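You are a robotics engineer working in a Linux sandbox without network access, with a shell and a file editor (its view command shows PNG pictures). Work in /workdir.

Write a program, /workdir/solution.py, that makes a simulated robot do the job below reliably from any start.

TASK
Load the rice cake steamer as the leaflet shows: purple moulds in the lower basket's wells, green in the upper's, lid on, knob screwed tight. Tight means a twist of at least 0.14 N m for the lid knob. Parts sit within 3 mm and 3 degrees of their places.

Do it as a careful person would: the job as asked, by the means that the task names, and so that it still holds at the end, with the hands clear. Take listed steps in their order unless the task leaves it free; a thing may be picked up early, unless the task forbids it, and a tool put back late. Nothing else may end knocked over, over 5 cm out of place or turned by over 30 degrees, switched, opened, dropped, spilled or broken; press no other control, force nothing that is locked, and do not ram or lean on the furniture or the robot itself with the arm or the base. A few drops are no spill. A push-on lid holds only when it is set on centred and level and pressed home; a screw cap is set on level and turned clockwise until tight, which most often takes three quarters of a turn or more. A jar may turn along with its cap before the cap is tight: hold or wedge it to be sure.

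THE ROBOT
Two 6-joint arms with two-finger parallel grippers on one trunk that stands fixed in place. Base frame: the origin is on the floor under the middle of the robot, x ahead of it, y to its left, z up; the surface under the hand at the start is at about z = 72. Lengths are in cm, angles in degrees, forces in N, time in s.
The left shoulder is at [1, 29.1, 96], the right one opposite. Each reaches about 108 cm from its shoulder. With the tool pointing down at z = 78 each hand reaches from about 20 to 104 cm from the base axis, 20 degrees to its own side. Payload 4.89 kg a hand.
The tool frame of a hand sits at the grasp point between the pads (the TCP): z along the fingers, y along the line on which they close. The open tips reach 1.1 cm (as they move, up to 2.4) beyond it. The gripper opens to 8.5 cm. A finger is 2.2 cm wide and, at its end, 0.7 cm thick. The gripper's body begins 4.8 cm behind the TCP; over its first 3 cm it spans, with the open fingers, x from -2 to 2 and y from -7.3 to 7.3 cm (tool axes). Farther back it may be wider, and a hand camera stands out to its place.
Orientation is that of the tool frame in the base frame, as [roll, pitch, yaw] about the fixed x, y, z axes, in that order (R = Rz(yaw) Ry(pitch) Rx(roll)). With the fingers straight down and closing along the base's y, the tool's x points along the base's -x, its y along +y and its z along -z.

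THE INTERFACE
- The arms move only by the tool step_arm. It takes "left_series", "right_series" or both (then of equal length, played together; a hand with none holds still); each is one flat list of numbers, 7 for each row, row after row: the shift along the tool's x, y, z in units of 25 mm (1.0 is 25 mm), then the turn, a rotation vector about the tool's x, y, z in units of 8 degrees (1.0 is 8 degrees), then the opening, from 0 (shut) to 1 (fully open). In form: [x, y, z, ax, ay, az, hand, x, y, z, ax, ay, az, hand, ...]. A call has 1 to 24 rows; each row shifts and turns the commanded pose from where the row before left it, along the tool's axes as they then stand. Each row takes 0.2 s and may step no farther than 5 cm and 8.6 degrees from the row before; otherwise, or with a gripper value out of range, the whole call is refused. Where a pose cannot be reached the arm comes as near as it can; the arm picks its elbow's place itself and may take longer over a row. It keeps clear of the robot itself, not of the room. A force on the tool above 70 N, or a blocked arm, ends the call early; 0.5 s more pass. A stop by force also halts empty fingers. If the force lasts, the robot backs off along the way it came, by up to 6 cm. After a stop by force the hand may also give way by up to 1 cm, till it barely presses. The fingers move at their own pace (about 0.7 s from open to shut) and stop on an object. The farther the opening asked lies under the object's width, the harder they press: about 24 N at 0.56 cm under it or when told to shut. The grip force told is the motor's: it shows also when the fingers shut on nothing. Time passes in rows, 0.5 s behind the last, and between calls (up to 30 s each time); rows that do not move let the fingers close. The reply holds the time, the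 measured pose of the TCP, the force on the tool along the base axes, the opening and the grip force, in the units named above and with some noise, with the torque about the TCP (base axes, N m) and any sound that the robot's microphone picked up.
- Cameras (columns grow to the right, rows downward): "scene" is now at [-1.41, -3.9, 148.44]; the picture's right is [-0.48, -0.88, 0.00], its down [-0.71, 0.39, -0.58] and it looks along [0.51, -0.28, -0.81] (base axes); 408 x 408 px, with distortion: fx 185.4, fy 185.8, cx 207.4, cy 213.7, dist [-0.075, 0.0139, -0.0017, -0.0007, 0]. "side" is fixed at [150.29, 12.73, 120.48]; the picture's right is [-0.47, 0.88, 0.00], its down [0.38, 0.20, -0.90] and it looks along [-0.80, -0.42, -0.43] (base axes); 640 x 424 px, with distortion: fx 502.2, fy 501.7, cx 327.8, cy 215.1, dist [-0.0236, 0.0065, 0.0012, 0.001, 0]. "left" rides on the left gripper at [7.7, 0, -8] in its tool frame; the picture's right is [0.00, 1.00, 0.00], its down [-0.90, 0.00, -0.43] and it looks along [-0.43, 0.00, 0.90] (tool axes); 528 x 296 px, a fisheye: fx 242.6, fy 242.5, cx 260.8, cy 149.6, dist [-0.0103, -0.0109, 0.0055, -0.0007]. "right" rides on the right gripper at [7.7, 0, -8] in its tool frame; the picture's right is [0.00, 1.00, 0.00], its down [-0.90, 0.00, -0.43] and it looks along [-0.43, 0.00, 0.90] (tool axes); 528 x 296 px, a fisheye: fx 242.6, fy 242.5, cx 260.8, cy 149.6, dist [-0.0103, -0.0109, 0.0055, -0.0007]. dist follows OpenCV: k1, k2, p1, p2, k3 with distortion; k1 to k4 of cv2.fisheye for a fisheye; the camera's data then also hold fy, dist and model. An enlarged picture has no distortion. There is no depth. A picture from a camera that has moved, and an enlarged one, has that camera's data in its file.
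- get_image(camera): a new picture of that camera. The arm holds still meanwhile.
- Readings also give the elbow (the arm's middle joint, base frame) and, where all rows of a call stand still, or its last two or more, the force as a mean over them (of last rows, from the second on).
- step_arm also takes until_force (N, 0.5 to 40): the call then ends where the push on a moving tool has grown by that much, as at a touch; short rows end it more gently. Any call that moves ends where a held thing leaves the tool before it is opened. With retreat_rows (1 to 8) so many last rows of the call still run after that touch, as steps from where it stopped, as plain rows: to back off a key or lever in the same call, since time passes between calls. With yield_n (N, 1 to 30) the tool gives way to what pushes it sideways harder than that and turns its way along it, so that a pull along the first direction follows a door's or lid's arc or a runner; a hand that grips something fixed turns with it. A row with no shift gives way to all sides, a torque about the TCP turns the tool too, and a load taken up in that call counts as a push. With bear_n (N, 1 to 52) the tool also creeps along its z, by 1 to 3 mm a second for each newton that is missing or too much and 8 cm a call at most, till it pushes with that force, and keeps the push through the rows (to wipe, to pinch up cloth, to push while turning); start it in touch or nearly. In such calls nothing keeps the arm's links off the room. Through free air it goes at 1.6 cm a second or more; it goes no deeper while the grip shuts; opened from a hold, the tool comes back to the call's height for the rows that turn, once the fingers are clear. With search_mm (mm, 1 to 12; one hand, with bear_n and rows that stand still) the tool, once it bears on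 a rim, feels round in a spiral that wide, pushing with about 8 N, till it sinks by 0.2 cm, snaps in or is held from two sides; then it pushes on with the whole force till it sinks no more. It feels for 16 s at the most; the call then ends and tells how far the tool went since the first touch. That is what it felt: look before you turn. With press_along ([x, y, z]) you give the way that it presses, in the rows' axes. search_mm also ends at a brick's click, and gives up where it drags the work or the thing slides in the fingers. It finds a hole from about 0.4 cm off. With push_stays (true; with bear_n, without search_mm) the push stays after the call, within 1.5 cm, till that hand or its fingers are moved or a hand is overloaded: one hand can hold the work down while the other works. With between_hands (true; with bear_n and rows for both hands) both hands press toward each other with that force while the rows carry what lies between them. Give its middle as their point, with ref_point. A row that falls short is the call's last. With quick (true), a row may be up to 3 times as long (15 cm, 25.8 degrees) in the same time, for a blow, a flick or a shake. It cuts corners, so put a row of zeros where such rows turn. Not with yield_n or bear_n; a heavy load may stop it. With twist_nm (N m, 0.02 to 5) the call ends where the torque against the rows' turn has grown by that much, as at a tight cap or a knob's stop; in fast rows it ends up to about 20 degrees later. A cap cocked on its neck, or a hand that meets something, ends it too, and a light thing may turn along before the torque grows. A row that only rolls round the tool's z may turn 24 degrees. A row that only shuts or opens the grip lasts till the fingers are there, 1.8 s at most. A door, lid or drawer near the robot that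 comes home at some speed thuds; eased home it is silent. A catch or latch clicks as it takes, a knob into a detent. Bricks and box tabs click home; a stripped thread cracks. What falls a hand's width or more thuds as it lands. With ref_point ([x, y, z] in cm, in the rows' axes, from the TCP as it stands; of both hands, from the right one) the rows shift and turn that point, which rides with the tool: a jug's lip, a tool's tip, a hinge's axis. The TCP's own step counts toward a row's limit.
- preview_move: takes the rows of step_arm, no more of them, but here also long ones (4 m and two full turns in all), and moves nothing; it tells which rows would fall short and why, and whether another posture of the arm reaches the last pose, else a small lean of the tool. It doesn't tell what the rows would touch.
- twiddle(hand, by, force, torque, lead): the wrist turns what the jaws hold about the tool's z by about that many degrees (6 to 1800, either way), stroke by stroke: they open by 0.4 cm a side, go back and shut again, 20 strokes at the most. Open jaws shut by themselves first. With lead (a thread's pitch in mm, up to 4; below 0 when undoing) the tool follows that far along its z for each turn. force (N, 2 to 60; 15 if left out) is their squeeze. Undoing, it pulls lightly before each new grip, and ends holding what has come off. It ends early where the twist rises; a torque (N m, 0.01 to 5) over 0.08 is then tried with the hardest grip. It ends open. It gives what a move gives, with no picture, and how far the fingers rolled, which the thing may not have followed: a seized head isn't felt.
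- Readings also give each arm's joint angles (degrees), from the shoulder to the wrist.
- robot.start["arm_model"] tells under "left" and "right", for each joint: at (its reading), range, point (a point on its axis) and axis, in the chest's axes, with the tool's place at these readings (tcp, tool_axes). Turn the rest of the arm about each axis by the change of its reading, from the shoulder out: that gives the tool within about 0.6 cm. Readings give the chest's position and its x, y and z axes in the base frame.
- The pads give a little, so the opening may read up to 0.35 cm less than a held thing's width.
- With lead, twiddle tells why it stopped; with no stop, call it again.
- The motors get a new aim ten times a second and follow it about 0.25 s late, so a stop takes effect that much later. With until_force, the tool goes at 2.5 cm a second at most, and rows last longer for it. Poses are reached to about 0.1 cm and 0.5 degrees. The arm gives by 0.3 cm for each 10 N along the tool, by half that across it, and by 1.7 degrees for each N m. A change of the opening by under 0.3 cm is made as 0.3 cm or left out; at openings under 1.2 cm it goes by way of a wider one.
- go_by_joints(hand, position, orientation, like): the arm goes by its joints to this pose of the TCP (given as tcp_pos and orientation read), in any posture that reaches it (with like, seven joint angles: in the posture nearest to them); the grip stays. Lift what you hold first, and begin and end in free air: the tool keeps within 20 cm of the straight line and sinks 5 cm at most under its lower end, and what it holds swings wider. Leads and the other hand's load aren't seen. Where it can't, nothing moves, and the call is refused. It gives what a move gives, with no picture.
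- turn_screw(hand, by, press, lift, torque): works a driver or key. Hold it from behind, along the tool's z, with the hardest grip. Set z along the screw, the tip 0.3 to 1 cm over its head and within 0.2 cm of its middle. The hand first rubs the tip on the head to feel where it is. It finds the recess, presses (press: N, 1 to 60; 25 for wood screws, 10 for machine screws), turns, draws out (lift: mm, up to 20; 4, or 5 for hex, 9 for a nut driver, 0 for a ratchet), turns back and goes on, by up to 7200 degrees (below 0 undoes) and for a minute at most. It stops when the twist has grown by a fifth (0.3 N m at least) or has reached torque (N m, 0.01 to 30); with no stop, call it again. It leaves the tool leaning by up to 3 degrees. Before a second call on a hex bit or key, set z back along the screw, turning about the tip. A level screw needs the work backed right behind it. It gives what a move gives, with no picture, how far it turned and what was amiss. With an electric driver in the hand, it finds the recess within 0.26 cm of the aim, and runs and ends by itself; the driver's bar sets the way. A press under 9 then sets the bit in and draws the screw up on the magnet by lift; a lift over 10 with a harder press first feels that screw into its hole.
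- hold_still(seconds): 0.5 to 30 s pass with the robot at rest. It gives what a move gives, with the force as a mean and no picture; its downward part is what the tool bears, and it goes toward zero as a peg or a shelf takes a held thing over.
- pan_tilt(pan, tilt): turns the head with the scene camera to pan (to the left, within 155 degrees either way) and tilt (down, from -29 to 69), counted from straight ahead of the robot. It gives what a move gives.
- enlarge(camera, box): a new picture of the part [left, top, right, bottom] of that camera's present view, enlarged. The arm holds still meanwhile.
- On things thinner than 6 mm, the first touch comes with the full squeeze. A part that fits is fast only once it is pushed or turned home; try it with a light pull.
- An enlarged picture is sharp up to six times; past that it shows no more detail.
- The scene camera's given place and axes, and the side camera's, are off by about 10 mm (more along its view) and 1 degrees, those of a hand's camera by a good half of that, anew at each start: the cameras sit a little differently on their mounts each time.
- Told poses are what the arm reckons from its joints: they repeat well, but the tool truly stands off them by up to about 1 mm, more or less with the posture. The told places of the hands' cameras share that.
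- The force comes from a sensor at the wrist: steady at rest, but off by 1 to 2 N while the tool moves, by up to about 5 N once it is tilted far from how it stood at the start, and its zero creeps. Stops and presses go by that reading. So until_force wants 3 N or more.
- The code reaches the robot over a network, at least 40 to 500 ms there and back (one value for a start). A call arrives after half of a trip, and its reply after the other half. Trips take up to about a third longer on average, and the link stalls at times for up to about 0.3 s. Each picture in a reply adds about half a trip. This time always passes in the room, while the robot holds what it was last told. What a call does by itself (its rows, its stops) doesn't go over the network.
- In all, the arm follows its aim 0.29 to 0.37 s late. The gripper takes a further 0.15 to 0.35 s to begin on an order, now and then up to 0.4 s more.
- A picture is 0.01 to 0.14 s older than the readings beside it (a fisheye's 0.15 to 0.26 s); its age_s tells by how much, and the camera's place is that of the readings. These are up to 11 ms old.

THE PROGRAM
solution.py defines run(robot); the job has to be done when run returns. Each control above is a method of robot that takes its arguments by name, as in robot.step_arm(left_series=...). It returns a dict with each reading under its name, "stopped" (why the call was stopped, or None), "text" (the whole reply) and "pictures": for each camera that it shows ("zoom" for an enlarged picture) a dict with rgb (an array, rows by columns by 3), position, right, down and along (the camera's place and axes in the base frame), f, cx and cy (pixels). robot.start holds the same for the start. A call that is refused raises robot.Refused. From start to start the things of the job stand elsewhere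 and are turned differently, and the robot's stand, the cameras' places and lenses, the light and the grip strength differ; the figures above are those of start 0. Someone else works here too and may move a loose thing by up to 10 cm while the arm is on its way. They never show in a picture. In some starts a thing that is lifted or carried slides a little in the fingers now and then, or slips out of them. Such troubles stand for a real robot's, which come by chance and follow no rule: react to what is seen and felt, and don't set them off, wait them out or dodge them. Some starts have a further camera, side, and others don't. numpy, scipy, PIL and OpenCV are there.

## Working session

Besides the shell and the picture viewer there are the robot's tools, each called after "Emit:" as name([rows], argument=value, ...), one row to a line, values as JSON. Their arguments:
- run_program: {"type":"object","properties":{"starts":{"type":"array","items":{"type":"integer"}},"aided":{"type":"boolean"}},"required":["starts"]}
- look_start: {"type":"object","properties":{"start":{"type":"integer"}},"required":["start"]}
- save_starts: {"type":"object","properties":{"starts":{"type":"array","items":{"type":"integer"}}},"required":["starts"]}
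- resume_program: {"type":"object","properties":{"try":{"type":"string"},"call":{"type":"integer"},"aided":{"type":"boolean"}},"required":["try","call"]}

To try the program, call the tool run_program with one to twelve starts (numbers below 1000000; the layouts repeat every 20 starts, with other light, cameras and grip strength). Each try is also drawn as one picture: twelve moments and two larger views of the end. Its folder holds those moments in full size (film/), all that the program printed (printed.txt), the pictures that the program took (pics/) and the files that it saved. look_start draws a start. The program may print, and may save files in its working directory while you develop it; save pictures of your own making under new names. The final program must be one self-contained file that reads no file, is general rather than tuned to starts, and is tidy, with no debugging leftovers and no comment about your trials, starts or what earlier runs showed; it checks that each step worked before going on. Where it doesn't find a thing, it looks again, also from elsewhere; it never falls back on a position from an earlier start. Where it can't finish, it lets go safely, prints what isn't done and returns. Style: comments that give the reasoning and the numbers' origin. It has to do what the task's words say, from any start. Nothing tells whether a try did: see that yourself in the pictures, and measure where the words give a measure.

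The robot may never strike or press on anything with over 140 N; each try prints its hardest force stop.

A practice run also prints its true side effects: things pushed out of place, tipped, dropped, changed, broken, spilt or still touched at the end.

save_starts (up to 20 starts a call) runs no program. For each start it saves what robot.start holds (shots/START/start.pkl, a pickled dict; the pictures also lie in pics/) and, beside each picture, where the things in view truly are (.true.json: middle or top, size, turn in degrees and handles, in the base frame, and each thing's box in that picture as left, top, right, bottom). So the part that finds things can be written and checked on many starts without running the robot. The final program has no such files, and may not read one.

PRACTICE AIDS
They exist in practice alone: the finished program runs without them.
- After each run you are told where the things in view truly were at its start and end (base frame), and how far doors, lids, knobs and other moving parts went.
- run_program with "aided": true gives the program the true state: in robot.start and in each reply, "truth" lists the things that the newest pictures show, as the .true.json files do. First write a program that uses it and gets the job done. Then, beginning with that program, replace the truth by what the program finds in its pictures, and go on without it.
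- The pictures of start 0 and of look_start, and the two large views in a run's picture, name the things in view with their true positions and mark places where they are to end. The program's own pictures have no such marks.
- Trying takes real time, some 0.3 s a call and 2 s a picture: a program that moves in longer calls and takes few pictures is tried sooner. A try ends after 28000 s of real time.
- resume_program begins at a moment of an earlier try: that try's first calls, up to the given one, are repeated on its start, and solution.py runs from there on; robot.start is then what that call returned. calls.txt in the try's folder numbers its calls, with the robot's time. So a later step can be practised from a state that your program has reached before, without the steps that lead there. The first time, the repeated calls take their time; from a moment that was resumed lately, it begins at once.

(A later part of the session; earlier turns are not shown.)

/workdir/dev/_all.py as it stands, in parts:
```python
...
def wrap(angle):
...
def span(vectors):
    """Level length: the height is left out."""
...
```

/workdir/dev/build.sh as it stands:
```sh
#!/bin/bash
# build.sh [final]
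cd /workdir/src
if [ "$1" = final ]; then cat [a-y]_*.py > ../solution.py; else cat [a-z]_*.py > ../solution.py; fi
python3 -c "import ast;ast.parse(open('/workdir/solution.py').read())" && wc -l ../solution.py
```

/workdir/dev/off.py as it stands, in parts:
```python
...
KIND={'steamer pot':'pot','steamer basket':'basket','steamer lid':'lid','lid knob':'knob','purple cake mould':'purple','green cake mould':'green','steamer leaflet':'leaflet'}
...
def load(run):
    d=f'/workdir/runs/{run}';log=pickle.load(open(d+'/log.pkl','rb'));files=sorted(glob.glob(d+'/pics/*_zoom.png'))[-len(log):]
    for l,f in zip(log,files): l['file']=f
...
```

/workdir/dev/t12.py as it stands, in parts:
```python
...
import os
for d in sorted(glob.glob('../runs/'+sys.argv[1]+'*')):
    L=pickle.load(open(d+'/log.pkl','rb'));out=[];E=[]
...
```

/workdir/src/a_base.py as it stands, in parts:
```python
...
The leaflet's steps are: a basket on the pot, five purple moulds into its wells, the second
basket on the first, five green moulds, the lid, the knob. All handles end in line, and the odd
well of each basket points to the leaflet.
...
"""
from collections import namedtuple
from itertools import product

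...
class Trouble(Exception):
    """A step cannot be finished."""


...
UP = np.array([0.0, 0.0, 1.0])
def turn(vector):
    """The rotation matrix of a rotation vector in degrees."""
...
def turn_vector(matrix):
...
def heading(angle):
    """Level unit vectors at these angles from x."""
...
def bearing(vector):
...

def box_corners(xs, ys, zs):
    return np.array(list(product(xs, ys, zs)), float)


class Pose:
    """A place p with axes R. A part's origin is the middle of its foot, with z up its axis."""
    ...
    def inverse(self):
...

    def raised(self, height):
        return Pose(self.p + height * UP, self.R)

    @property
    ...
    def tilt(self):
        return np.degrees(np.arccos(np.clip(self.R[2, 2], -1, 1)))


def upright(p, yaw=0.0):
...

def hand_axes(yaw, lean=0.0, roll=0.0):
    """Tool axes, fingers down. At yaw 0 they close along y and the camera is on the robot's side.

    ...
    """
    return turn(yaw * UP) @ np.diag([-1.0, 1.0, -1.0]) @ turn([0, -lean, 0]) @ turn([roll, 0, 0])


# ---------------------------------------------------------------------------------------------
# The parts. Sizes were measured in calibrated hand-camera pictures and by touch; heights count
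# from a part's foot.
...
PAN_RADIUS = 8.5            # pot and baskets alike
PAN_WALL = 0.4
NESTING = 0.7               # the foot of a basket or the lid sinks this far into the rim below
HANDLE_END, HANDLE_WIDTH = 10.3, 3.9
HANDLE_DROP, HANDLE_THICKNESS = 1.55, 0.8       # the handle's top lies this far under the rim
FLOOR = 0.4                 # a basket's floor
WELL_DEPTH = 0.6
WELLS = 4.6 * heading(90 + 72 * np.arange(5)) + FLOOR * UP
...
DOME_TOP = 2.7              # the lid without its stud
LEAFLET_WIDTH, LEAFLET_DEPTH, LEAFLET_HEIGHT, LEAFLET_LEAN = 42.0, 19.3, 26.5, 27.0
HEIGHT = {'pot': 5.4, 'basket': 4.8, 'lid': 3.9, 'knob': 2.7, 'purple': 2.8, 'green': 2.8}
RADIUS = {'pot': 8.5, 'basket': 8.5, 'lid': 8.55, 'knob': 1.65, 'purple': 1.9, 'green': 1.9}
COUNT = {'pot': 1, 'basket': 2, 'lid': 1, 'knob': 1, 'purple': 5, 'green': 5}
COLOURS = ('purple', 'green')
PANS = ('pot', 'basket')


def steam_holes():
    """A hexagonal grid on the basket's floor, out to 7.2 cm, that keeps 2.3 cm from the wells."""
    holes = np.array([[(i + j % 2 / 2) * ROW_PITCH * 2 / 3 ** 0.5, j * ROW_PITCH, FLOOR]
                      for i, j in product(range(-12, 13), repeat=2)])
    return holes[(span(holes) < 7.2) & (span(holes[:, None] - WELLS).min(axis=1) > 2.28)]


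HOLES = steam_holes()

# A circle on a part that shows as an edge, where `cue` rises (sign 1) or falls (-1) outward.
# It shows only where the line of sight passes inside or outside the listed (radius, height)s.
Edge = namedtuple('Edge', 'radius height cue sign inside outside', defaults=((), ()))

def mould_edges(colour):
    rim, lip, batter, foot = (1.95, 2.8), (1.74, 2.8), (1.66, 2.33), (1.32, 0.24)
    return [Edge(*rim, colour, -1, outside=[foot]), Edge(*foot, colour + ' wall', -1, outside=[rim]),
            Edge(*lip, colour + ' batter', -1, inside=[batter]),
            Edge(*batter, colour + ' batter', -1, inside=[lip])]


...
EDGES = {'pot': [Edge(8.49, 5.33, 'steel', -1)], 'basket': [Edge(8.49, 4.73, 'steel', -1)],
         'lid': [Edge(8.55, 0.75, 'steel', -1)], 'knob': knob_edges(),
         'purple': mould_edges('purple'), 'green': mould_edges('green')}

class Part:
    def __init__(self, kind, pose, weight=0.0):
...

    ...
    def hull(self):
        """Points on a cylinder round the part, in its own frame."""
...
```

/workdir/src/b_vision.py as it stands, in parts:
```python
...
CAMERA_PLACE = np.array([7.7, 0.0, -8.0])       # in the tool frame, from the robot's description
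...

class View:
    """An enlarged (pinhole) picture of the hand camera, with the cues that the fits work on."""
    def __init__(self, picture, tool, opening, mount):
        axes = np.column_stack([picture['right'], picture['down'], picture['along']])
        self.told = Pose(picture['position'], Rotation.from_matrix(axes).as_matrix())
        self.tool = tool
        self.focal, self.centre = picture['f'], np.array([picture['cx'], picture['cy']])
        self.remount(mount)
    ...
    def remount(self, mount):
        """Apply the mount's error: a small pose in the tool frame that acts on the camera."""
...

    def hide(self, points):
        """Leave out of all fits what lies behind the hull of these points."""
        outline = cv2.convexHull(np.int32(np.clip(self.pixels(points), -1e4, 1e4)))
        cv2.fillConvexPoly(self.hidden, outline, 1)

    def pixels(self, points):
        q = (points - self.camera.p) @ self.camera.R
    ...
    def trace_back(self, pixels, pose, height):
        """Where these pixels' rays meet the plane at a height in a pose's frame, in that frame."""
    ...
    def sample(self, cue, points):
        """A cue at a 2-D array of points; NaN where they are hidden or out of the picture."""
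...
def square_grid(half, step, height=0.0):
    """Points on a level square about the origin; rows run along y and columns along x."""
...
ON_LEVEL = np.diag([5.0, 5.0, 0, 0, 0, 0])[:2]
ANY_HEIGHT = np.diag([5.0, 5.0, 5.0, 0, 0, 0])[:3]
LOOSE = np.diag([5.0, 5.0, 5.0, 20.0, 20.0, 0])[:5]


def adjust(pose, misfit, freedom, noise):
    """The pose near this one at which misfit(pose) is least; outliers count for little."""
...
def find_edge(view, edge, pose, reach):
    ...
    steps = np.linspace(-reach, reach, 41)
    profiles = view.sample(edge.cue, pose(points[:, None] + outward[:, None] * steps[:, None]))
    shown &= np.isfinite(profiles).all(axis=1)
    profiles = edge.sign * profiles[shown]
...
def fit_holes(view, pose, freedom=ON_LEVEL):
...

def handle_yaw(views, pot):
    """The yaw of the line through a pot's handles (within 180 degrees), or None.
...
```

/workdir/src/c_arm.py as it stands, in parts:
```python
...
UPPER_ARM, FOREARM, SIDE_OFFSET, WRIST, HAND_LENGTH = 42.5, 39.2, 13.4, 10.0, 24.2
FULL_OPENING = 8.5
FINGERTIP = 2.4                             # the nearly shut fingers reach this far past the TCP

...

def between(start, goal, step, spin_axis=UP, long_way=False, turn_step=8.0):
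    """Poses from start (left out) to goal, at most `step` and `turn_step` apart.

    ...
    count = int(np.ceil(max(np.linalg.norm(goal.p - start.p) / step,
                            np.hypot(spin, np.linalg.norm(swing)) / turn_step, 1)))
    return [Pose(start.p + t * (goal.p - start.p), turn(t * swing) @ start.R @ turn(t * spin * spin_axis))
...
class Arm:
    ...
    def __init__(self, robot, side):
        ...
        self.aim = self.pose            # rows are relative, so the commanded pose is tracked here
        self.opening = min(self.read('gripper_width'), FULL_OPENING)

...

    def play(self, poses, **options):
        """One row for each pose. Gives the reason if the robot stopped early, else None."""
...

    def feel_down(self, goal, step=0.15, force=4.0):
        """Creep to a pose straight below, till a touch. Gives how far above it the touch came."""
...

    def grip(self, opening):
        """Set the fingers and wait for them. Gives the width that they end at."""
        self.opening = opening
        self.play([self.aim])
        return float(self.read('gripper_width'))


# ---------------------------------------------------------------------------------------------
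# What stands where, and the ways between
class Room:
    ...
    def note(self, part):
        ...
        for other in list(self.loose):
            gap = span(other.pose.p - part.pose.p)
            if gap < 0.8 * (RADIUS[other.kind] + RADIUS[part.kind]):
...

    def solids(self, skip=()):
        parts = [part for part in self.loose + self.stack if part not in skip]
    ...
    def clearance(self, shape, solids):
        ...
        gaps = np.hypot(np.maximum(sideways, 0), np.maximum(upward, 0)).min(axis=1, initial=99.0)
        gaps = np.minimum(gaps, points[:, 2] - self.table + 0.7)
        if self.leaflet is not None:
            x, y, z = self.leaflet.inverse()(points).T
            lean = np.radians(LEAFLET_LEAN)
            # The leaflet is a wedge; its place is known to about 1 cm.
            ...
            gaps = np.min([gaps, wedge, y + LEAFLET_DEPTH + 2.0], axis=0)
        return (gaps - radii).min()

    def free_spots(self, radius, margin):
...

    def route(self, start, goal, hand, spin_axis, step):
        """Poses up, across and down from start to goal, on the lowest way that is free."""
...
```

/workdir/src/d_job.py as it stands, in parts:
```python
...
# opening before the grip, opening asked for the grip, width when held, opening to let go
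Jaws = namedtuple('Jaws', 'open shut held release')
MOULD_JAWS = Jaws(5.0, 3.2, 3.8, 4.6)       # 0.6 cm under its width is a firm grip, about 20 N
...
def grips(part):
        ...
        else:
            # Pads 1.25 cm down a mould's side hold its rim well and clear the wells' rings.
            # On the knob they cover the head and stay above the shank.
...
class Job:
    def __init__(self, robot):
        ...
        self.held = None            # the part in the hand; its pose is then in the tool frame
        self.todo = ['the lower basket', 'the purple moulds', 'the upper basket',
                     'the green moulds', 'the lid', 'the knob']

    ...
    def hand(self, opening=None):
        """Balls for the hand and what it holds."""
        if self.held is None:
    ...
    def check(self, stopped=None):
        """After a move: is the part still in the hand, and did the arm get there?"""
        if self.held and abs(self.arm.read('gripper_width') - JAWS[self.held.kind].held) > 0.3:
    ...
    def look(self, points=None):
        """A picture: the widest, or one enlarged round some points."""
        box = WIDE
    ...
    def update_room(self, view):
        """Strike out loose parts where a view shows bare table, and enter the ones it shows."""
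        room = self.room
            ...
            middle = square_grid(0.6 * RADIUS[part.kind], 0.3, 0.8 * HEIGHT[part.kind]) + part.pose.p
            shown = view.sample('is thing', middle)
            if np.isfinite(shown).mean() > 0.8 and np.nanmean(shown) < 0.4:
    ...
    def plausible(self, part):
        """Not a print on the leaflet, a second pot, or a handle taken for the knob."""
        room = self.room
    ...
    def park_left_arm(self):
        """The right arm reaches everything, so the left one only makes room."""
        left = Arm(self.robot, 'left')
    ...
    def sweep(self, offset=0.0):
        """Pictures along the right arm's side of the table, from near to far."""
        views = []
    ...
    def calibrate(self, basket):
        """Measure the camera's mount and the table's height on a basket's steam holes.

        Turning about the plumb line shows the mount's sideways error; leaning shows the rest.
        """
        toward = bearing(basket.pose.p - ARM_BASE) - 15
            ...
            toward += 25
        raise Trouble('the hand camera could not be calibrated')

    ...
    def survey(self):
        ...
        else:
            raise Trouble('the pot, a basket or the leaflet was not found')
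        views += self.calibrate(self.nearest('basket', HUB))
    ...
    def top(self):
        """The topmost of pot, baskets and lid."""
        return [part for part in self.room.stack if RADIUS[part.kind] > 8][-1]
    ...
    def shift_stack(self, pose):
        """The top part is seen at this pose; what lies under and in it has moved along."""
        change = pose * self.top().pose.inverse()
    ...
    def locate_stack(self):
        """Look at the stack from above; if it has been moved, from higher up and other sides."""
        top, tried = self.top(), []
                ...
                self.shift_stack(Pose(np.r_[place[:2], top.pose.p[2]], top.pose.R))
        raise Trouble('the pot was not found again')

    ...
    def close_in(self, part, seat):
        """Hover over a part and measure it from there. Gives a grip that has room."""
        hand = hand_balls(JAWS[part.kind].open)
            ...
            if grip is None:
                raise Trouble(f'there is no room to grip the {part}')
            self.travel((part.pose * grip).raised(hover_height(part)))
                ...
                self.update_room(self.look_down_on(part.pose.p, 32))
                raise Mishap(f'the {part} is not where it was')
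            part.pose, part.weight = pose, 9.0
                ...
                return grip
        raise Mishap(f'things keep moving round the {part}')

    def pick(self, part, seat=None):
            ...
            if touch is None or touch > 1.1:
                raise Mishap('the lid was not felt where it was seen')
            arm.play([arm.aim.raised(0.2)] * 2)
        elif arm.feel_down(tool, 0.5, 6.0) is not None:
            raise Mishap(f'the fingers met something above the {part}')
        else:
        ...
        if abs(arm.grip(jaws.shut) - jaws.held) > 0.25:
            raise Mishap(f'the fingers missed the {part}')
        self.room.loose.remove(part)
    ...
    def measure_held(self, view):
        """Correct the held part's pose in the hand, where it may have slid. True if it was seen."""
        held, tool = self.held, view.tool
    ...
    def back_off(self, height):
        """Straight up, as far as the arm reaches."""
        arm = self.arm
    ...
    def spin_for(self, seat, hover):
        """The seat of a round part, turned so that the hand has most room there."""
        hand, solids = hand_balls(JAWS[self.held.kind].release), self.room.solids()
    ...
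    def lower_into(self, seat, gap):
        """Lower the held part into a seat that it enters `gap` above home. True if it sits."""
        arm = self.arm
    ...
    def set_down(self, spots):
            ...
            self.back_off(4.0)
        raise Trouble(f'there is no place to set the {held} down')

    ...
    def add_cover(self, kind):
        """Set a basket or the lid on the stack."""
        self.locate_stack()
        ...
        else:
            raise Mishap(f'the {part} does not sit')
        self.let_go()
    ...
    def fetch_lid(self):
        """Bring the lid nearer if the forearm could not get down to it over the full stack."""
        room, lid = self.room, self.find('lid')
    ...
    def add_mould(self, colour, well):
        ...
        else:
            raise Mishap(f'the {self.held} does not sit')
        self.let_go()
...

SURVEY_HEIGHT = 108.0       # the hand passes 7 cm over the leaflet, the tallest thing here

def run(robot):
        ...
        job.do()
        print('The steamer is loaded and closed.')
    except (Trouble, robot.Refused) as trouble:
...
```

```bash
cd /workdir/dev && cat > t13.py <<'E'
from off import *
import os
for d in sorted(glob.glob('../runs/'+sys.argv[1]+'*')):
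    L=pickle.load(open(d+'/log.pkl','rb'));last={};out=[];p0=None
    for l in L:
        for t in l['truth'] or []:
            k=KIND.get(t['name']);c=np.array(t['centre'])
            if k=='pot' and p0 is None: p0=c
            if k in('pot','basket','lid') and p0 is not None and span(c-p0)<1 and min(abs(c[2]-z) for z in (74.7,79.1,83.2,86.8))<.15:
                key=f'{k[0]}{c[2]:.0f}';v=(*np.round((c-p0)[:2]*10).astype(int).tolist(),int(wrap(t['yaw']-180)) if k!='lid' else '')
                if last.get(key)!=v: last[key]=v;out.append(f"{l['n']}:{key}{v}".replace(' ',''))
    print(os.path.basename(d),' '.join(out))
E
python3 t13.py 019; grep -hE "refit pot|survey|held basket|held lid" ../runs/019_start{9,10,1}/notes.txt | cut -c1-140
```

```text
019_start0 3:p75(0,0,0) 37:b79(2,0,0) 91:b79(1,1,0) 123:b83(1,0,0) 139:b83(1,-1,0) 152:b83(2,-1,0) 211:l87(2,-1,'')
019_start1 3:p75(0,0,0) 37:b79(1,0,0) 52:b79(1,1,0) 141:b83(1,0,0) 239:l87(1,2,'')
019_start10 3:p75(0,0,0) 37:p75(0,1,0) 37:b79(1,1,0) 90:b79(0,2,0) 127:b83(2,3,0) 212:l87(2,3,'')
019_start2 3:p75(0,0,0) 37:b79(1,0,0)
019_start3 3:p75(0,0,0) 37:b79(0,0,0) 65:b79(1,-1,0) 92:b79(0,0,0) 139:b83(0,-1,0) 224:l87(1,0,'')
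019_start4 3:p75(0,0,0) 37:b79(1,0,0) 121:b83(1,0,0) 208:l87(1,1,'')
019_start7 3:p75(0,0,0) 37:b79(0,-1,0) 129:b83(0,-1,0) 214:l87(0,-1,'')
019_start9 3:p75(0,0,0) 37:b79(1,0,0) 90:b79(0,2,0) 96:b79(-1,2,0) 143:b83(-1,1,1) 197:b83(-2,2,1) 228:l87(-2,2,'')
[20 t45] survey [-0.45 -0.4   1.46] [-0.26  0.33  0.2 ] 71.99 ['ba', 'ba', 'gr', 'gr', 'gr', 'gr', 'gr', 'kn', 'li', 'pu', 'pu', 'pu', 'pu',
[22 t56] refit pot err [ 0.02 -0.02 -0.01] tilt 0.0/0 yaw 0.0
[31 t74] held basket True [0.04 8.22 4.48] 0.3 err [-0.08 -0.07 -0.08] tilt 0.2/0 yaw -0.1
[121 t251] held lid True [-2.96 -0.02  4.74] 40.3 err [ 0.11 -0.03  0.06] tilt 0.3/0
[137 t287] held basket True [0.   8.23 4.41] 0.3 err [-0.    0.02 -0.04] tilt 0.1/0 yaw -0.5
[222 t467] held lid True [-1.95  0.05  5.28] 15.6 err [ 0.09 -0.08  0.01] tilt 0.3/0
[20 t40] survey [0.23 0.51 0.09] [-0.1  -0.21 -0.42] 72.07 ['ba', 'ba', 'gr', 'gr', 'gr', 'gr', 'gr', 'kn', 'li', 'pu', 'pu', 'pu', 'pu', 'p
[22 t50] refit pot err [0.08 0.29 0.07] tilt 0.0/0 yaw 0.2
[31 t66] held basket True [0.   8.22 4.44] 0.6 err [-0.04 -0.01 -0.02] tilt 0.4/1 yaw -0.2
[121 t220] held basket True [-0.01 -8.29  5.17] 0.6 err [ 0.04  0.08 -0.02] tilt 0.7/0 yaw 0.1
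[206 t376] held lid True [-2.69  0.    4.94] 31.9 err [0.15 0.02 0.04] tilt 0.4/0
[20 t40] survey [-0.18 -0.19  0.12] [ 0.38 -0.01  0.03] 72.05 ['ba', 'ba', 'gr', 'gr', 'gr', 'gr', 'gr', 'kn', 'li', 'pu', 'pu', 'pu', 'pu',
[22 t51] refit pot err [0.03 0.07 0.05] tilt 0.0/0 yaw -0.1
[31 t66] held basket True [-0.01  8.15  4.32] 0.2 err [-0.08  0.14  0.  ] tilt 0.2/0 yaw -0.5
[120 t225] held lid True [-3.01 -0.02  4.65] 40.0 err [0.02 0.1  0.18] tilt 0.2/0
[135 t251] held basket True [-0.02 -8.33  4.49] 0.5 err [ 0.03  0.07 -0.01] tilt 0.4/0 yaw 0.1
[233 t436] held lid True [-1.97  0.06  5.28] 15.5 err [0.06 0.01 0.02] tilt 0.4/1
```

```bash
cd /workdir && cp -r src src_v1 && python3 - <<'E'
def sub(f,a,b):
    s=open(f).read();assert s.count(a)==1,(f,a,s.count(a));open(f,'w').write(s.replace(a,b))
def cut(f,a,b,new):
    s=open(f).read();i=s.index(a);j=s.index(b,i) if b else len(s);open(f,'w').write(s[:i]+new+s[j:])
A='src/a_base.py';B='src/b_vision.py';C='src/c_arm.py'
sub(A,'''    """A step cannot be finished."""''','''    """A step has not worked."""''')
sub(A,'''    def raised(self, height):
        return Pose(self.p + height * UP, self.R)
''','''    def raised(self, height, way=UP):
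        return Pose(self.p + height * way, self.R)
''')
sub(A,'''def box_corners(''','''def angle_between(a, b):
    return np.degrees(np.arctan2(np.linalg.norm(np.cross(a, b)), a @ b))


def box_corners(''')
sub(A,"return np.degrees(np.arccos(np.clip(self.R[2, 2], -1, 1)))","return angle_between(self.R[:, 2], UP)")
sub(A,"def hand_axes(yaw, lean=0.0, roll=0.0):","def hand_axes(yaw, lean=0.0):")
sub(A," @ turn([0, -lean, 0]) @ turn([roll, 0, 0])"," @ turn([0, -lean, 0])")
cut(A,"HEIGHT = {'pot'","def steam_holes",'''COLOURS = ('purple', 'green')
PANS = ('pot', 'basket')
LARGE = (*PANS, 'lid')

# Circles (radius, height) on each part's surface, from the foot up.
UNDERSIDE = ((2.6, 0.0), (5.3, 0.0), (8.0, 0.0), (PAN_RADIUS, NESTING))
MOULD = ((1.3, 0.0), (1.95, 2.6), (1.95, 2.8))
PROFILE = {'pot': (*UNDERSIDE, (PAN_RADIUS, 5.4)), 'basket': (*UNDERSIDE, (PAN_RADIUS, 4.8)),
           'lid': (*UNDERSIDE, (8.55, 0.95), (6.0, 1.85), (3.0, 2.5), (0.3, 3.9)),
           'knob': ((1.05, 0.0), (1.62, 1.5), (1.62, 2.45), (1.1, 2.7)),
           'purple': MOULD, 'green': MOULD}
RADIUS = {kind: max(radius for radius, _ in circles) for kind, circles in PROFILE.items()}
HEIGHT = {kind: circles[-1][1] for kind, circles in PROFILE.items()}


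''')
sub(A,'''    return [Edge(*rim, colour, -1, outside=[foot]), Edge(*foot, colour + ' wall', -1, outside=[rim]),
''','''    return [Edge(*rim, colour, -1, outside=[foot]),
            Edge(*foot, colour + ' wall', -1, outside=[rim]),
''')
cut(A,"class Part:",None,'''def hull(kind):
    """Points on a part's surface, in its own frame."""
    points = [radius * heading(np.arange(0, 360, 15)) + height * UP
              for radius, height in PROFILE[kind]]
    if kind in PANS:
        top = HEIGHT[kind] - HANDLE_DROP
        points.append(box_corners((-HANDLE_END, HANDLE_END), np.array([-0.5, 0, 0.5]) * HANDLE_WIDTH,
                                  (top - HANDLE_THICKNESS, top)))
    return np.vstack(points)


def name(kind):
    return kind + ' mould' * (kind in COLOURS)


class Part:
    def __init__(self, kind, pose, weight=0.0):
        self.kind, self.pose = kind, pose
        self.weight = weight        # how good the sighting was that the pose comes from
        self.tried = []             # the hand's axes in the grips tried on it so far

    def __str__(self):
        return name(self.kind)

    @property
    def middle(self):
        return self.pose(HEIGHT[self.kind] / 2 * UP)

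    @property
    def points(self):
        return self.pose(hull(self.kind))

    @property
    def askew(self):
        return self.pose.tilt > 1.0

    def solids(self):
        """The part as upright rings: rows of (x, y, inner radius, outer radius, bottom, top)."""
        if self.askew:
            points, middle = self.points, self.middle
            return np.array([[*middle[:2], 0, span(points - middle).max(),
                              points[:, 2].min(), points[:, 2].max()]])
        radius, height = RADIUS[self.kind], HEIGHT[self.kind]
        rings = [(0, 0, 0, radius, 0, height)]
        if self.kind == 'lid':
            rings = [(0, 0, 0, radius, 0, 1.5), (0, 0, 0, 6.5, 0, DOME_TOP), (0, 0, 0, 0.3, 0, height)]
        elif self.kind in PANS:
            rings = [(0, 0, radius - PAN_WALL, radius, 0, height),
                     (0, 0, 0, radius, 0, FLOOR + WELL_DEPTH)]
            rings += [(x, y, 0, 1.2, 0, height - HANDLE_DROP)
                      for x in (-9.3, 9.3) for y in (-1.1, 1.1)]
        rings = np.array(rings, float)
        rings[:, :2] = self.pose(rings[:, :3] * (1, 1, 0))[:, :2]
        rings[:, 4:] += self.pose.p[2]
        return rings
''')
sub(A,"from collections import namedtuple\n","import heapq\nfrom collections import namedtuple\n")

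# vision
sub(B,'''    def hide(self, points):
        """Leave out of all fits what lies behind the hull of these points."""
''','''    def hide(self, points, margin=0.0):
        """Leave out of all fits what lies behind the hull of these points."""
        points = (points[:, None] + margin * np.vstack([np.eye(3), -np.eye(3)])).reshape(-1, 3)
''')
sub(B,'''    profiles = view.sample(edge.cue, pose(points[:, None] + outward[:, None] * steps[:, None]))
''','''    # Over a wide reach, a highlight on steel would be a sharper step than the rim.
    cue = 'is grey' if edge.cue == 'steel' and reach > 0.6 else edge.cue
    profiles = view.sample(cue, pose(points[:, None] + outward[:, None] * steps[:, None]))
''')
sub(B,'''def handle_yaw(''','''FAMILY = {kind: f'is {kind}' if kind in COLOURS else 'is grey' for kind in PROFILE}
COMPASS = heading(np.arange(0, 360, 15))[:, :2]


def find_patches(view, kind, distance):
    """Outlines (pixels) of the patches of a part's colour and about its size at this distance."""
    scale = view.focal / distance
    mask = np.uint8((view.cues[FAMILY[kind]] > 0) & (view.hidden == 0))
    # Specks and slivers are dropped; gaps from highlights are closed.
    size = int(scale * (1.0 if kind in LARGE else 0.35)) | 1
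    kernel = cv2.getStructuringElement(cv2.MORPH_ELLIPSE, (size, size))
    mask = cv2.morphologyEx(cv2.morphologyEx(mask, cv2.MORPH_CLOSE, np.ones((3, 3))),
                            cv2.MORPH_OPEN, kernel)
    outlines, _ = cv2.findContours(mask, cv2.RETR_EXTERNAL, cv2.CHAIN_APPROX_NONE)
    whole = np.pi * (RADIUS[kind] * scale) ** 2
    return [line[:, 0] for line in outlines if 0.15 < cv2.contourArea(line) / whole < 2.5]


def fit_outlines(sightings, kind, middle, table):
    """The pose of a part that may lie any way up, from its outlines in some views; and the misfit.

    What is compared is how far outline and model reach in each of 24 directions of the picture.
    Where an outline ends at something hidden, the model may reach farther.
    """
    points, targets = hull(kind), []
    for view, outline in sightings:
        reach = outline @ COMPASS.T
        beyond = np.int32(outline[reach.argmax(axis=0)] + 4 * COMPASS) + 5
        cut = np.pad(view.hidden, 5, constant_values=1)[beyond[:, 1], beyond[:, 0]] > 0
        targets.append((view, reach.max(axis=0), cut))

    def misfit(pose):
        placed, gaps = pose(points), []
        for view, reach, cut in targets:
            gap = (view.pixels(placed) @ COMPASS.T).max(axis=0) - reach
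            gap *= np.linalg.norm(view.camera.p - pose.p) / view.focal
            gaps.append(np.where(cut, np.minimum(gap, 0), gap))
        return np.concatenate(gaps + [[min(placed[:, 2].min() - table, 0)] * 10])

    freedom = np.diag([10.0, 10.0, 10.0, 90.0, 90.0, 90.0])
    noise = RADIUS[kind] / 25
    tilt = 30 if kind in LARGE else 80
    fits = []
    for tip in (0 * UP, (180, 0, 0), *(tilt * heading(np.arange(0, 360, 60)))):
        for yaw in (0, 60, 120) if kind in PANS else (0,):
            axes = turn(tip) @ turn(yaw * UP)
            pose = Pose(middle - axes[:, 2] * HEIGHT[kind] / 2, axes)
            for coarse in (8, 1):
                pose = adjust(pose, misfit, freedom, coarse * noise)
            fits.append((pose, np.mean(np.minimum(np.abs(misfit(pose)) / noise, 4))))
    return min(fits, key=lambda fit: fit[1])


def handle_yaw(''')

# arm
cut(C,"    def feel_down(","    def grip(",'''    def feel(self, goal, step=0.15, force=4.0):
        """Creep straight to a pose, till a touch. Gives how far before it the touch came."""
        back = self.aim.p - goal.p
        if not self.play(between(self.aim, goal, step), until_force=force):
            return None
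        # The command stays on the rows' line, as far along as the tool got.
        back /= np.linalg.norm(back)
        left = (self.pose.p - goal.p) @ back
        self.aim = goal.raised(left, back)
        return left

''')
cut(C,"    def route(",None,'''    def route(self, start, goal, hand, load=None):
        """Poses of a free way from start to goal. With a load (a pose in the tool frame), the way
        keeps it level and low, so that it has not far to fall."""
        axis, step = (load.R[:, 2], 3.0) if load else (UP, 3.9)
        for detour, long_way in product((0, 1), (False, True)):
            track = [start] + between(start, goal, step / (1 + detour), axis, long_way)
            bulge = detour * (HUB - (start.p + goal.p) / 2) / 2
            shares = np.sin(np.linspace(0, np.pi, len(track)))
            track = [pose.raised(share, bulge * (1, 1, 0)) for pose, share in zip(track, shares)]
            if span(np.diff([pose.p for pose in track], axis=0)).max() < 3.95:
                way = self.climb(track, hand, 0.1 if load else 0.0)
                if way:
                    return way
        raise Trouble('there is no free way for the arm')

    def climb(self, track, hand, height_cost):
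        """The cheapest heights along a track of poses, by a shortest-path search; None if blocked."""
        solids, start, goal = self.solids(), track[0], track[-1]
        heights = np.arange(min(start.p[2], goal.p[2]), max(start.p[2], goal.p[2]) + 20, 1.4)

        def pose_at(i, k):
            return track[i].raised(heights[k] - track[i].p[2])

        # 2 cm of room are wanted, as the arm cuts corners; the ends may lie closer to things.
        least = min(0.7, min(self.room_for(pose, hand, solids) for pose in (start, goal)) - 0.15)
        first, last = (np.abs(heights - pose.p[2]).argmin() for pose in (start, goal))
        queue, before = [(0.0, (0, first), (0, first), True)], {}
        while queue:
            cost, node, parent, checked = heapq.heappop(queue)
            if node in before:
                continue
            if not checked:
                a, b = pose_at(*parent), goal if node == (len(track) - 1, last) else pose_at(*node)
                gap = min(self.room_for(pose, hand, solids)
                          for pose in (Pose((a.p + b.p) / 2, b.R), b))
                if gap > max(least, -0.9):
                    heapq.heappush(queue, (cost + 3 * max(2.0 - gap, 0), node, parent, True))
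                continue
            before[node] = parent
            if node == (len(track) - 1, last):
                way = [goal]
                while (node := before[node]) != (0, first):
                    way.insert(0, pose_at(*node))
                return way
            for di, dk in product((0, 1), range(-2, 3)):
                i, k = node[0] + di, node[1] + dk
                if i < len(track) and 0 <= k < len(heights) and (i, k) not in before:
                    step_cost = 1 + 0.03 * dk ** 2 + height_cost * k
                    heapq.heappush(queue, (cost + step_cost, (i, k), node, False))
        return None
''')
sub(C,"FULL_OPENING = 8.5\n","HUB = ARM_BASE + (55.0, 22.0, 0.0)          # the middle of its reach; detours bend toward it\nFULL_OPENING = 8.5\n")
sub(C,"gap = span(other.pose.p - part.pose.p)","gap = span(other.middle - part.middle)")
sub(C,"points[:, 2] - self.table + 0.7)","3 * (points[:, 2] - self.table - radii) + radii)")
E
grep -n "table" src/c_arm.py
```

```text
153:        self.table = TABLE_GUESS
155:        self.loose = []         # parts on the table
157:        self.ground = None      # an outline round the parts' first places: surely table
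181:        gaps = np.minimum(gaps, 3 * (points[:, 2] - self.table - radii) + radii)
192:        """Places on the table where a disc of this radius keeps a margin from everything."""
196:            spot = np.array([x, y, self.table])
```

```bash
cd /workdir && python3 - <<'E'
def sub(f,a,b):
    s=open(f).read();assert s.count(a)==1,(f,a,s.count(a));open(f,'w').write(s.replace(a,b))
C='src/c_arm.py'
sub(C,"(UP, 3.9)","(UP, 3.5)");sub(C,".max() < 3.95:",".max() < 3.55:")
sub(C,"        gaps = np.minimum(gaps, 3 * (points[:, 2] - self.table - radii) + radii)\n","")
sub(C,"        return (gaps - radii).min()\n","""        # The table's height is known so well that a third of the usual gap will do.
        return min((gaps - radii).min(), 3 * (points[:, 2] - radii - self.table).min())
""")
E
rm src/d_job.py
cat > src/d_scout.py <<'E'


# ---------------------------------------------------------------------------------------------
# Looking

WIDE = [113, 0, 409, 296]       # the largest square of the hand camera's picture: 80 degrees
SURVEY_HEIGHT = 108.0           # the hand passes 7 cm over the leaflet, the tallest thing here


class Scout:
    """Moves the hand camera about and keeps the model of the room up to date."""

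    def __init__(self, robot):
        self.robot = robot
        self.arm = Arm(robot, 'right')
        self.room = Room()
        self.mount = Pose()
        self.held = None            # the part in the hand; its pose is then in the tool frame
        self.held_width = 0.0
        self.lost = []              # parts that fell or were not met, at their last known poses
        self.lens = robot.start['pictures']['right']
        self.lens_pose = self.arm.pose.inverse() * camera_pose(self.lens)

    def hand(self):
        """Balls for the hand and what it holds."""
        if self.held is None:
            return hand_balls(self.arm.opening)
        return np.vstack([hand_balls(self.held_width), balls(self.held.points, 0.3)])

    def check(self, stopped=None):
        """After a move: is the part still in the hand, and did the arm get there?"""
        if self.held and abs(self.arm.width - self.held_width) > 0.3:
            fallen = Part(self.held.kind, self.arm.pose * self.held.pose)
            if self.arm.width < max(self.held_width - 1.5, 0.2):
                self.lost.append(fallen)
                self.held = None
                raise Trouble(f'the {fallen} slipped from the fingers')
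            self.held_width = self.arm.width
            raise Trouble(f'the {fallen} has shifted in the fingers')
        if stopped:
            raise Trouble(f'the arm stopped ({stopped})')

    def travel(self, goal):
        way = self.room.route(self.arm.aim, goal, self.hand(), self.held and self.held.pose)
        self.check(self.arm.move(way))

    def turning_cost(self, tool):
        return np.linalg.norm(turn_vector(tool.R @ self.arm.aim.R.T)) / 180

    def look(self, points=None):
        """A picture: the widest, or one enlarged round some points."""
        box = WIDE
        if points is not None:
            q = (self.arm.pose * self.lens_pose).inverse()(points)
            # In the fisheye, the distance from the middle grows with the angle.
            uv = q[:, :2] * (self.lens['f'] * np.arctan2(span(q), q[:, 2]) / span(q))[:, None]
            uv += (self.lens['cx'], self.lens['cy'])
            size = int(np.clip(np.ptp(uv, axis=0).max() + 30, 100, 296))
            corner = np.clip((uv.min(axis=0) + uv.max(axis=0) - size) / 2,
                             0, np.array(self.lens['rgb'].shape[1::-1]) - size)
            box = [int(v) for v in (*corner, *(corner + size))]
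        picture = self.robot.enlarge(camera='right', box=box)['pictures']['zoom']
        return View(picture, self.arm.pose, self.arm.width, self.mount)

    def point_camera(self, point, distance, slant=0.0, earlier=()):
        """Aim the camera at a point from a slant off plumb, and from where no earlier view was."""
        hand, solids = self.hand(), self.room.solids()
        leans = (None,) if self.held else (0, 15, -15, 30, -30, -45)
        choices = []
        for yaw, lean, aside in product(range(0, 360, 30), leans, (0, 7, -7)):
            axes = turn(yaw * UP) @ self.held.pose.R.T if self.held else hand_axes(yaw, lean)
            # The line of sight runs 15 degrees off the tool's axis, well before the fingers.
            sight = axes @ (-0.27 * distance, aside, distance)
            tool = Pose(point - sight - axes @ CAMERA_PLACE, axes)
            cost = self.turning_cost(tool) + abs(angle_between(sight, -UP) - max(slant, 15)) / 12
            if self.held and self.held.kind == 'basket':    # look past it on its free side
                cost += 3 * (aside * self.held.pose.p[1] >= 0)
            else:
                cost += abs(aside) / 5 + abs(lean or 0) / 40
            cost += sum(max(3 - angle_between(sight, point - view.camera.p) / max(slant / 2, 8), 0)
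                        for view in earlier)
            choices.append((cost, tool))
        for _, tool in sorted(choices, key=lambda choice: choice[0]):
            if self.room.room_for(tool, hand, solids) > 2.0:
                return self.travel(tool)
        raise Trouble('there is no place to look from')

    def look_at(self, point, distance, slant=0.0, earlier=(), size=None):
        """A picture of a point, enlarged to `size` all round it if that is given."""
        self.point_camera(point, distance, slant, earlier)
        view = self.look(size and point + size * heading(np.arange(0, 360, 45)))
        if self.held:
            view.hide(view.tool(self.held.points), 0.3)
        return view

    # -- getting to know the place --------------------------------------------------------------

    def update_room(self, view):
        """Strike out loose parts where a view shows bare table, and enter the ones it shows."""
        room = self.room
        for part in list(room.loose):
            shown = view.sample('is thing', square_grid(0.5 * RADIUS[part.kind], 0.3) + part.middle)
            if np.isfinite(shown).mean() > 0.8 and np.nanmean(shown) < 0.4:
                room.loose.remove(part)
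        for part in room.stack:
            view.hide(part.points)
        for part in detect(view, room.table):
            if self.plausible(part):
                room.note(part)

    def plausible(self, part):
        """Not a print on the leaflet, a second pot, or a handle taken for the knob."""
        room = self.room
        if room.leaflet is not None:
            x, y, _ = room.leaflet.inverse()(part.pose.p)
            if y < -LEAFLET_DEPTH or (y < 0 and abs(x) < LEAFLET_WIDTH / 2):
                return False
        pans = [other for other in room.loose + room.stack if other.kind in PANS]
        handles = [pan.pose((x, 0, 0)) for pan in pans for x in (-9.4, 9.4)]
        if part.kind == 'knob' and any(span(handle - part.pose.p) < 2.6 for handle in handles):
            return False
        return not any(part.kind == 'pot' or span(other.pose.p - part.pose.p) < PAN_RADIUS
                       for other in room.stack)

    def nearest(self, kind, point):
        parts = [part for part in self.room.loose if part.kind == kind]
        return min(parts, key=lambda part: span(part.pose.p - point), default=None)

    def park_left_arm(self):
        """The right arm reaches everything, so the left one only makes room."""
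        left = Arm(self.robot, 'left')
        high = left.aim.raised(max(SURVEY_HEIGHT - left.aim.p[2], 0))
        aside = Pose((45, 32, high.p[2]), high.R)
        self.check(left.move(between(left.aim, high, 4.5) + between(high, aside, 4.5)))

    def sweep(self, offset):
        """Pictures along the right arm's side of the table, from near to far."""
        self.arm.opening = FULL_OPENING
        for x in (38, 54, 70, 84):
            self.travel(Pose((x, -28 + offset, SURVEY_HEIGHT), hand_axes(0)))
            yield self.look()

    def calibrate(self, basket):
        """Measure the camera's mount and the table's height on a basket's steam holes.

        Turning about the plumb line shows the mount's sideways error; leaning shows the rest.
        """
        toward = bearing(basket.pose.p - ARM_BASE) - 15
        for _ in range(3):
            sightings = []
            for yaw, lean in ((0, 0), (90, 0), (150, -25), (30, 15), (-70, -25), (-150, 0)):
                axes = hand_axes(toward + yaw, lean)
                hand, solids = self.hand(), self.room.solids()
                tools = (Pose(basket.pose.p - axes @ (CAMERA_PLACE + (-0.3 * d, 0, d)), axes)
                         for d in (22, 27, 33))
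                tool = next((t for t in tools if self.room.room_for(t, hand, solids) > 2.0), None)
                if tool is None:
                    continue
                self.travel(tool)
                view = self.look()
                self.update_room(view)
                basket = self.nearest('basket', basket.pose.p) or basket
                pose, holes, pixels = fit_holes(view, basket.pose, LOOSE)
                if len(holes) > 60:
                    sightings.append((view, holes, pixels))
                    seen = pose
            if len(sightings) >= 4:
                mount, pose, misfit = fit_mount(sightings, seen)
                if misfit < 0.12:       # else the basket was moved meanwhile
                    self.mount, self.room.table = mount, pose.p[2]
                    return [view for view, _, _ in sightings]
            toward += 25
        raise Trouble('the hand camera could not be calibrated')

    def survey(self):
        """Find the pot, the leaflet and the loose parts, and calibrate the camera."""
        self.room = room = Room()
        views = []
        for offset in SWEEPS:       # further sweeps only if something is not found
            for view in self.sweep(offset):
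                views.append(view)
                self.update_room(view)
            pot = max((part for part in room.loose if part.kind == 'pot'),
                      key=lambda part: part.weight, default=None)
            room.leaflet = pot and find_leaflet(views[-4:], pot.pose)
            if room.leaflet and self.nearest('basket', HUB):
                break
        else:
            raise Trouble('the pot, a basket or the leaflet was not found')
        views += self.calibrate(self.nearest('basket', HUB))
        room.loose = []
        for view in views:
            view.remount(self.mount)
            self.update_room(view)
        room.leaflet = find_leaflet(views, Pose(np.r_[pot.pose.p[:2], room.table])) or room.leaflet
        room.stack = [self.nearest('pot', pot.pose.p) or pot]
        room.loose = [part for part in room.loose if part.kind != 'pot']
        footprints = np.vstack([part.points[:, :2] for part in room.loose + room.stack])
        room.ground = cv2.convexHull(np.float32(footprints))[:, 0]

    # -- the stack ------------------------------------------------------------------------------

    def top(self):
        """The topmost of pot, baskets and lid."""
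        return [part for part in self.room.stack if part.kind in LARGE][-1]

    def refit(self, view, part):
        """A part's pose in a view, from a guess that is close; None if it is not there."""
        if part.kind == 'basket':
            pose, holes, _ = fit_holes(view, part.pose, LOOSE if part.askew else ON_LEVEL)
            return pose if len(holes) >= 30 else None
        reach = 1.5 if part.kind in LARGE else 0.7
        pose, support = fit_edges([view], part.kind, part.pose, reach=reach)
        if support < 0.55:
            return None
        if part.kind == 'pot':
            yaw = handle_yaw([view], pose)
            if yaw is None:
                return None
            # Of the handle line's two senses, the one whose odd well (+y) faces the leaflet.
            behind = self.room.leaflet.p - pose.p
            pose = upright(pose.p, yaw + 180 * (heading(yaw + 90) @ behind < 0))
        return pose

    def shift_stack(self, pose):
        """The top part is seen at this pose; what lies under and in it has moved along."""
        change = pose * self.top().pose.inverse()
        for part in self.room.stack:
            part.pose = change * part.pose

    def locate_stack(self, earlier=()):
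        """Look at the stack from above; if it has been moved, from higher up and other sides."""
        top, views = self.top(), list(earlier)
        rim = EDGES[top.kind][0].height * UP
        for distance in (22, 22, 32, 32, 26):
            view = self.look_at(top.pose(rim), distance, earlier=views[-2:])
            pose = self.refit(view, top)
            if pose and distance < 30:
                self.shift_stack(pose)
                return view
            views.append(view)
            discs = [place for place, _ in find_discs(view, top.pose(rim)[2])
                     if span(place - top.pose.p) < 13]
            if discs:
                place = min(discs, key=lambda place: span(place - top.pose.p))
                self.shift_stack(Pose(np.r_[place[:2], top.pose.p[2]], top.pose.R))
        raise Trouble('the pot was not found again')

    def cover_seat(self):
        """Where the next basket or the lid belongs.

        It leans up to 1 mm toward the pot's axis, within the play of a seat, so that the small
        errors of the storeys do not add up.
        """
        top, pot = self.top(), self.room.stack[0]
        pull = np.clip((pot.pose.p - top.pose.p) / 2, -0.08, 0.08) * (1, 1, 0)
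        yaw = top.pose.yaw + np.clip(wrap(pot.pose.yaw - top.pose.yaw) / 2, -1, 1)
        return upright(top.pose.p + pull + (HEIGHT[top.kind] - NESTING) * UP, yaw)

    # -- parts that are not where they were -----------------------------------------------------

    def strays(self, view, kind):
        """Patches of a part's colour that no known part explains, as (middle, outline)."""
        room, top = self.room, self.top()
        for part in room.loose + room.stack:
            if FAMILY[part.kind] == FAMILY[kind]:
                view.hide(part.points, 0.3)
        if kind == 'knob' and top.kind == 'lid':      # on the lid it shows by being black
            view.reveal('black', KNOB_BLACK, top.points)
        wedge = [(x, y, z) for x in (-LEAFLET_WIDTH / 2, LEAFLET_WIDTH / 2)
                 for y, z in ((0, 0), (-LEAFLET_DEPTH, 0), (-LEAFLET_SETBACK, LEAFLET_HEIGHT))]
        view.hide(room.leaflet(wedge), 1.0)
        found = []
        for outline in find_patches(view, kind, view.camera.p[2] - room.table - 5):
            # It is on the table, unless the line of sight goes into the top of the stack first.
            pixel = (outline.min(axis=0) + outline.max(axis=0)) / 2
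            floor = top.pose.raised(FLOOR if top.kind == 'basket' and kind in COLOURS
                                    else HEIGHT[top.kind] - NESTING)
            if span(view.trace_back(pixel, floor, HEIGHT[kind] / 2)) > PAN_RADIUS:
                floor = Pose(room.table * UP)
            middle = floor(view.trace_back(pixel, floor, HEIGHT[kind] / 2))
            if cv2.pointPolygonTest(room.ground, tuple(map(float, middle[:2])), True) > -15:
                found.append((middle, outline))
        return found

    def nearest_stray(self, view, kind, point, within):
        found = [stray for stray in self.strays(view, kind) if span(stray[0] - point) < within]
        return min(found, key=lambda stray: span(stray[0] - point), default=(None, None))

    def lying_on_stack(self, view, lost):
        """The pose of a basket or lid that has fallen squarely onto the stack, else None."""
        seat = self.cover_seat()
        if lost.kind not in LARGE or span(lost.pose.p - seat.p) > 4.0:
            return None
        guess = upright(np.r_[lost.pose.p[:2], seat.p[2] + NESTING / 2], lost.pose.yaw)
        if lost.kind == 'basket':
            pose, holes, _ = fit_holes(view, guess, LOOSE)
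            return pose if len(holes) > 60 and abs(pose.p[2] - guess.p[2]) < 1.5 else None
        if self.refit(view, self.top()):        # the basket lies open
            return None
        return fit_edges([view], 'lid', guess, reach=2.0)[0]

    def track_down(self, lost):
        """Look for a part round its last known place, and measure it however it lies."""
        room, kind, views = self.room, lost.kind, []
        self.arm.opening = FULL_OPENING
        for distance in (32, 36, 42):
            views.append(self.look_at(np.r_[lost.middle[:2], room.table + 5], distance, 0, views))
            pose = self.lying_on_stack(views[-1], lost)
            if pose:
                room.loose.append(Part(kind, pose, 9.0))
                return
            middle, _ = self.nearest_stray(views[-1], kind, lost.middle, 0.8 * distance)
            if middle is not None:
                break
        else:
            return
        # It is in the way of the looks that follow, so it is entered before it is measured.
        stray = Part(kind, Pose(middle - HEIGHT[kind] / 2 * UP), 9.0)
        stray.tried = lost.tried
        sightings, views = [], []
        while len(sightings) < 3 and len(views) < 5:
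            large = kind in LARGE
            view = self.look_at(middle, 36 if large else 22, 28, views, None if large else 5.0)
            views.append(view)
            _, outline = self.nearest_stray(view, kind, middle, 3 + RADIUS[kind])
            if outline is not None:
                sightings.append((view, outline))
        if len(sightings) < 2:
            return
        pose, misfit = fit_outlines(sightings, kind, middle, room.table)
        if pose.tilt < 12 and abs(pose.p[2] - room.table) < 0.6:
            pose = upright(np.r_[Part(kind, pose).middle[:2], room.table], pose.yaw)
        stray.pose, stray.misfit = pose, misfit
        room.loose.append(stray)

    def find(self, kind):
        """A loose part of this kind: one that has fallen if there is any, else the farthest."""
        views = (view for offset in SWEEPS for view in self.sweep(offset))
        while True:
            while self.lost:
                self.track_down(self.lost.pop())
            parts = [part for part in self.room.loose if part.kind == kind]
            if parts:
                return max(parts, key=lambda part: (not self.room.stands(part),
                                                    span(part.pose.p - ARM_BASE)))
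            view = next(views, None)
            if view is None:
                raise Trouble(f'no {name(kind)} was found')
            self.lost += [Part(kind, Pose(middle)) for middle, _ in self.strays(view, kind)[:2]]
E
cat > src/e_handler.py <<'E'


# ---------------------------------------------------------------------------------------------
# Taking and setting down

# opening before the grip, opening asked for the grip, width when held, opening to let go
Jaws = namedtuple('Jaws', 'open shut held release')
MOULD_JAWS = Jaws(5.0, 3.2, 3.8, 4.6)       # 0.6 cm under its width is a firm grip, about 24 N
JAWS = {'basket': Jaws(2.6, 0.0, 0.4, 2.0), 'lid': Jaws(2.0, 0.0, 0.58, 2.0),
        'knob': Jaws(4.6, 0.0, 3.23, 4.4), 'purple': MOULD_JAWS, 'green': MOULD_JAWS}
MOST_LEAN = 55      # beyond that the gripper's body meets the table before the fingers do


def grips(part, floor):
    """Ways to hold a part, as (cost, tool pose in the part's frame)."""
    if part.kind == 'basket':
        # Pinch the wall 0.5 cm under the rim, clear of the handles, with the camera on either side.
        for angle, side in product(range(0, 360, 10), (90, -90)):
            if 35 < angle % 180 < 145:
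                place = (PAN_RADIUS - PAN_WALL / 2) * heading(angle) + (HEIGHT['basket'] - 0.5) * UP
                yield 0.0, Pose(place, hand_axes(angle + side))
    elif part.kind == 'lid':
        # Only the stud can be gripped: the fingers' lowest corner goes down to its root. The lid
        # may lie beyond the reach of a plumb hand.
        for lean, yaw in product(range(0, -MOST_LEAN, -4), range(0, 360, 10)):
            axes = hand_axes(yaw, lean)
            yield -lean / 6, Pose(DOME_TOP * UP - axes @ (1.1 * np.sign(lean), 0, FINGERTIP), axes)
    else:
        # Pads 1.25 cm down a mould's side hold its rim well and clear the wells' rings. On the
        # knob they cover the head and stay above the shank. A lean gets the hand round the stack,
        # close to the arm's base, and at a part that has fallen over.
        widest, depth = (2.0, 1.65) if part.kind == 'knob' else (2.8, 1.15)
        most = 180 if part.askew else 30
        for lean, yaw in product(range(-most, most + 1, 6), range(0, 360, 15)):
            axes = hand_axes(yaw, lean)
            tool = part.pose * Pose(widest * UP - depth * axes[:, 2], axes)
            if tool.tilt > 180 - MOST_LEAN and abs(tool.R[2, 1]) < 0.2:
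                tips = tool(box_corners((-1.1, 1.1), (-2.5, 2.5), (FINGERTIP,)))
                lift = max(floor + 0.25 - tips[:, 2].min(), 0)
                yield abs(lean) / 6 + 12 * lift, part.pose.inverse() * tool.raised(lift)


def approach(part):
    """From where a part is approached: the direction, and the distance of the last look.

    From there the camera sees it past the fingers and nearly plumb.
    """
    return 5.0 if part.kind == 'lid' else 8.0, part.pose.R[:, 2] if part.kind in LARGE else UP


class Handler(Scout):
    """Picks parts up and sets them down."""

    def choose_grip(self, part, seat=None):
        """The grip with most room and least lean, or None. With a seat, it has to suit that too."""
        room, top = self.room, self.top()
        hand, solids = hand_balls(JAWS[part.kind].open), room.solids(skip=[part])
        inside = span(part.middle - top.pose.p) < PAN_RADIUS
        floor = top.pose.p[2] + FLOOR + WELL_DEPTH if inside else room.table
        best, best_score = None, -np.inf
        for cost, grip in sorted(grips(part, floor), key=lambda choice: choice[0]):
            if 1.5 - cost < best_score:
                break
            tool = part.pose * grip
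            tools = [tool, tool.raised(*approach(part))]
            if seat:
                tools += [seat * grip, (seat * grip).raised(4.0)]
            gap = min(room.room_for(pose, hand, solids) for pose in tools)
            score = min(gap, 1.5) - cost - 0.3 * self.turning_cost(tool)
            score -= sum(1 for axes in part.tried if axes[:, 0] @ tool.R[:, 0] > 0.8)
            if gap > 0.2 and score > best_score:
                best, best_score = grip, score
        return best

    def give_up_on(self, part, reason):
        """The part is not as it was thought to be: it has to be looked for anew."""
        self.room.loose.remove(part)
        self.lost.append(part)
        raise Trouble(reason)

    def close_in(self, part, seat):
        """Hover over a part and measure it from there. Gives a grip that has room."""
        room = self.room
        self.arm.opening = JAWS[part.kind].open
        for _ in range(3):
            grip = self.choose_grip(part, seat)
            if grip is None:
                self.give_up_on(part, f'there is no room to grip the {part}')
            hover = (part.pose * grip).raised(*approach(part))
            self.travel(hover)
            if part.kind not in LARGE and not room.stands(part):
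                return grip     # it has only just been measured, from three sides
            view = self.look(part.pose(hull(part.kind) * (1 if part.kind in LARGE else (3, 3, 1))))
            pose = self.refit(view, part)
            if pose is None:
                self.give_up_on(part, f'the {part} is not where it was')
            part.pose, part.weight = pose, 9.0
            if room.stands(part):
                self.update_room(view)
            change = hover.inverse() * (pose * grip).raised(*approach(part))
            if (np.linalg.norm(change.p) < 2.0 and np.linalg.norm(turn_vector(change.R)) < 10
                    and room.room_for(pose * grip, self.hand(), room.solids(skip=[part])) > 0.1):
                return grip
        raise Trouble(f'things keep moving round the {part}')

    def pick(self, part, seat=None):
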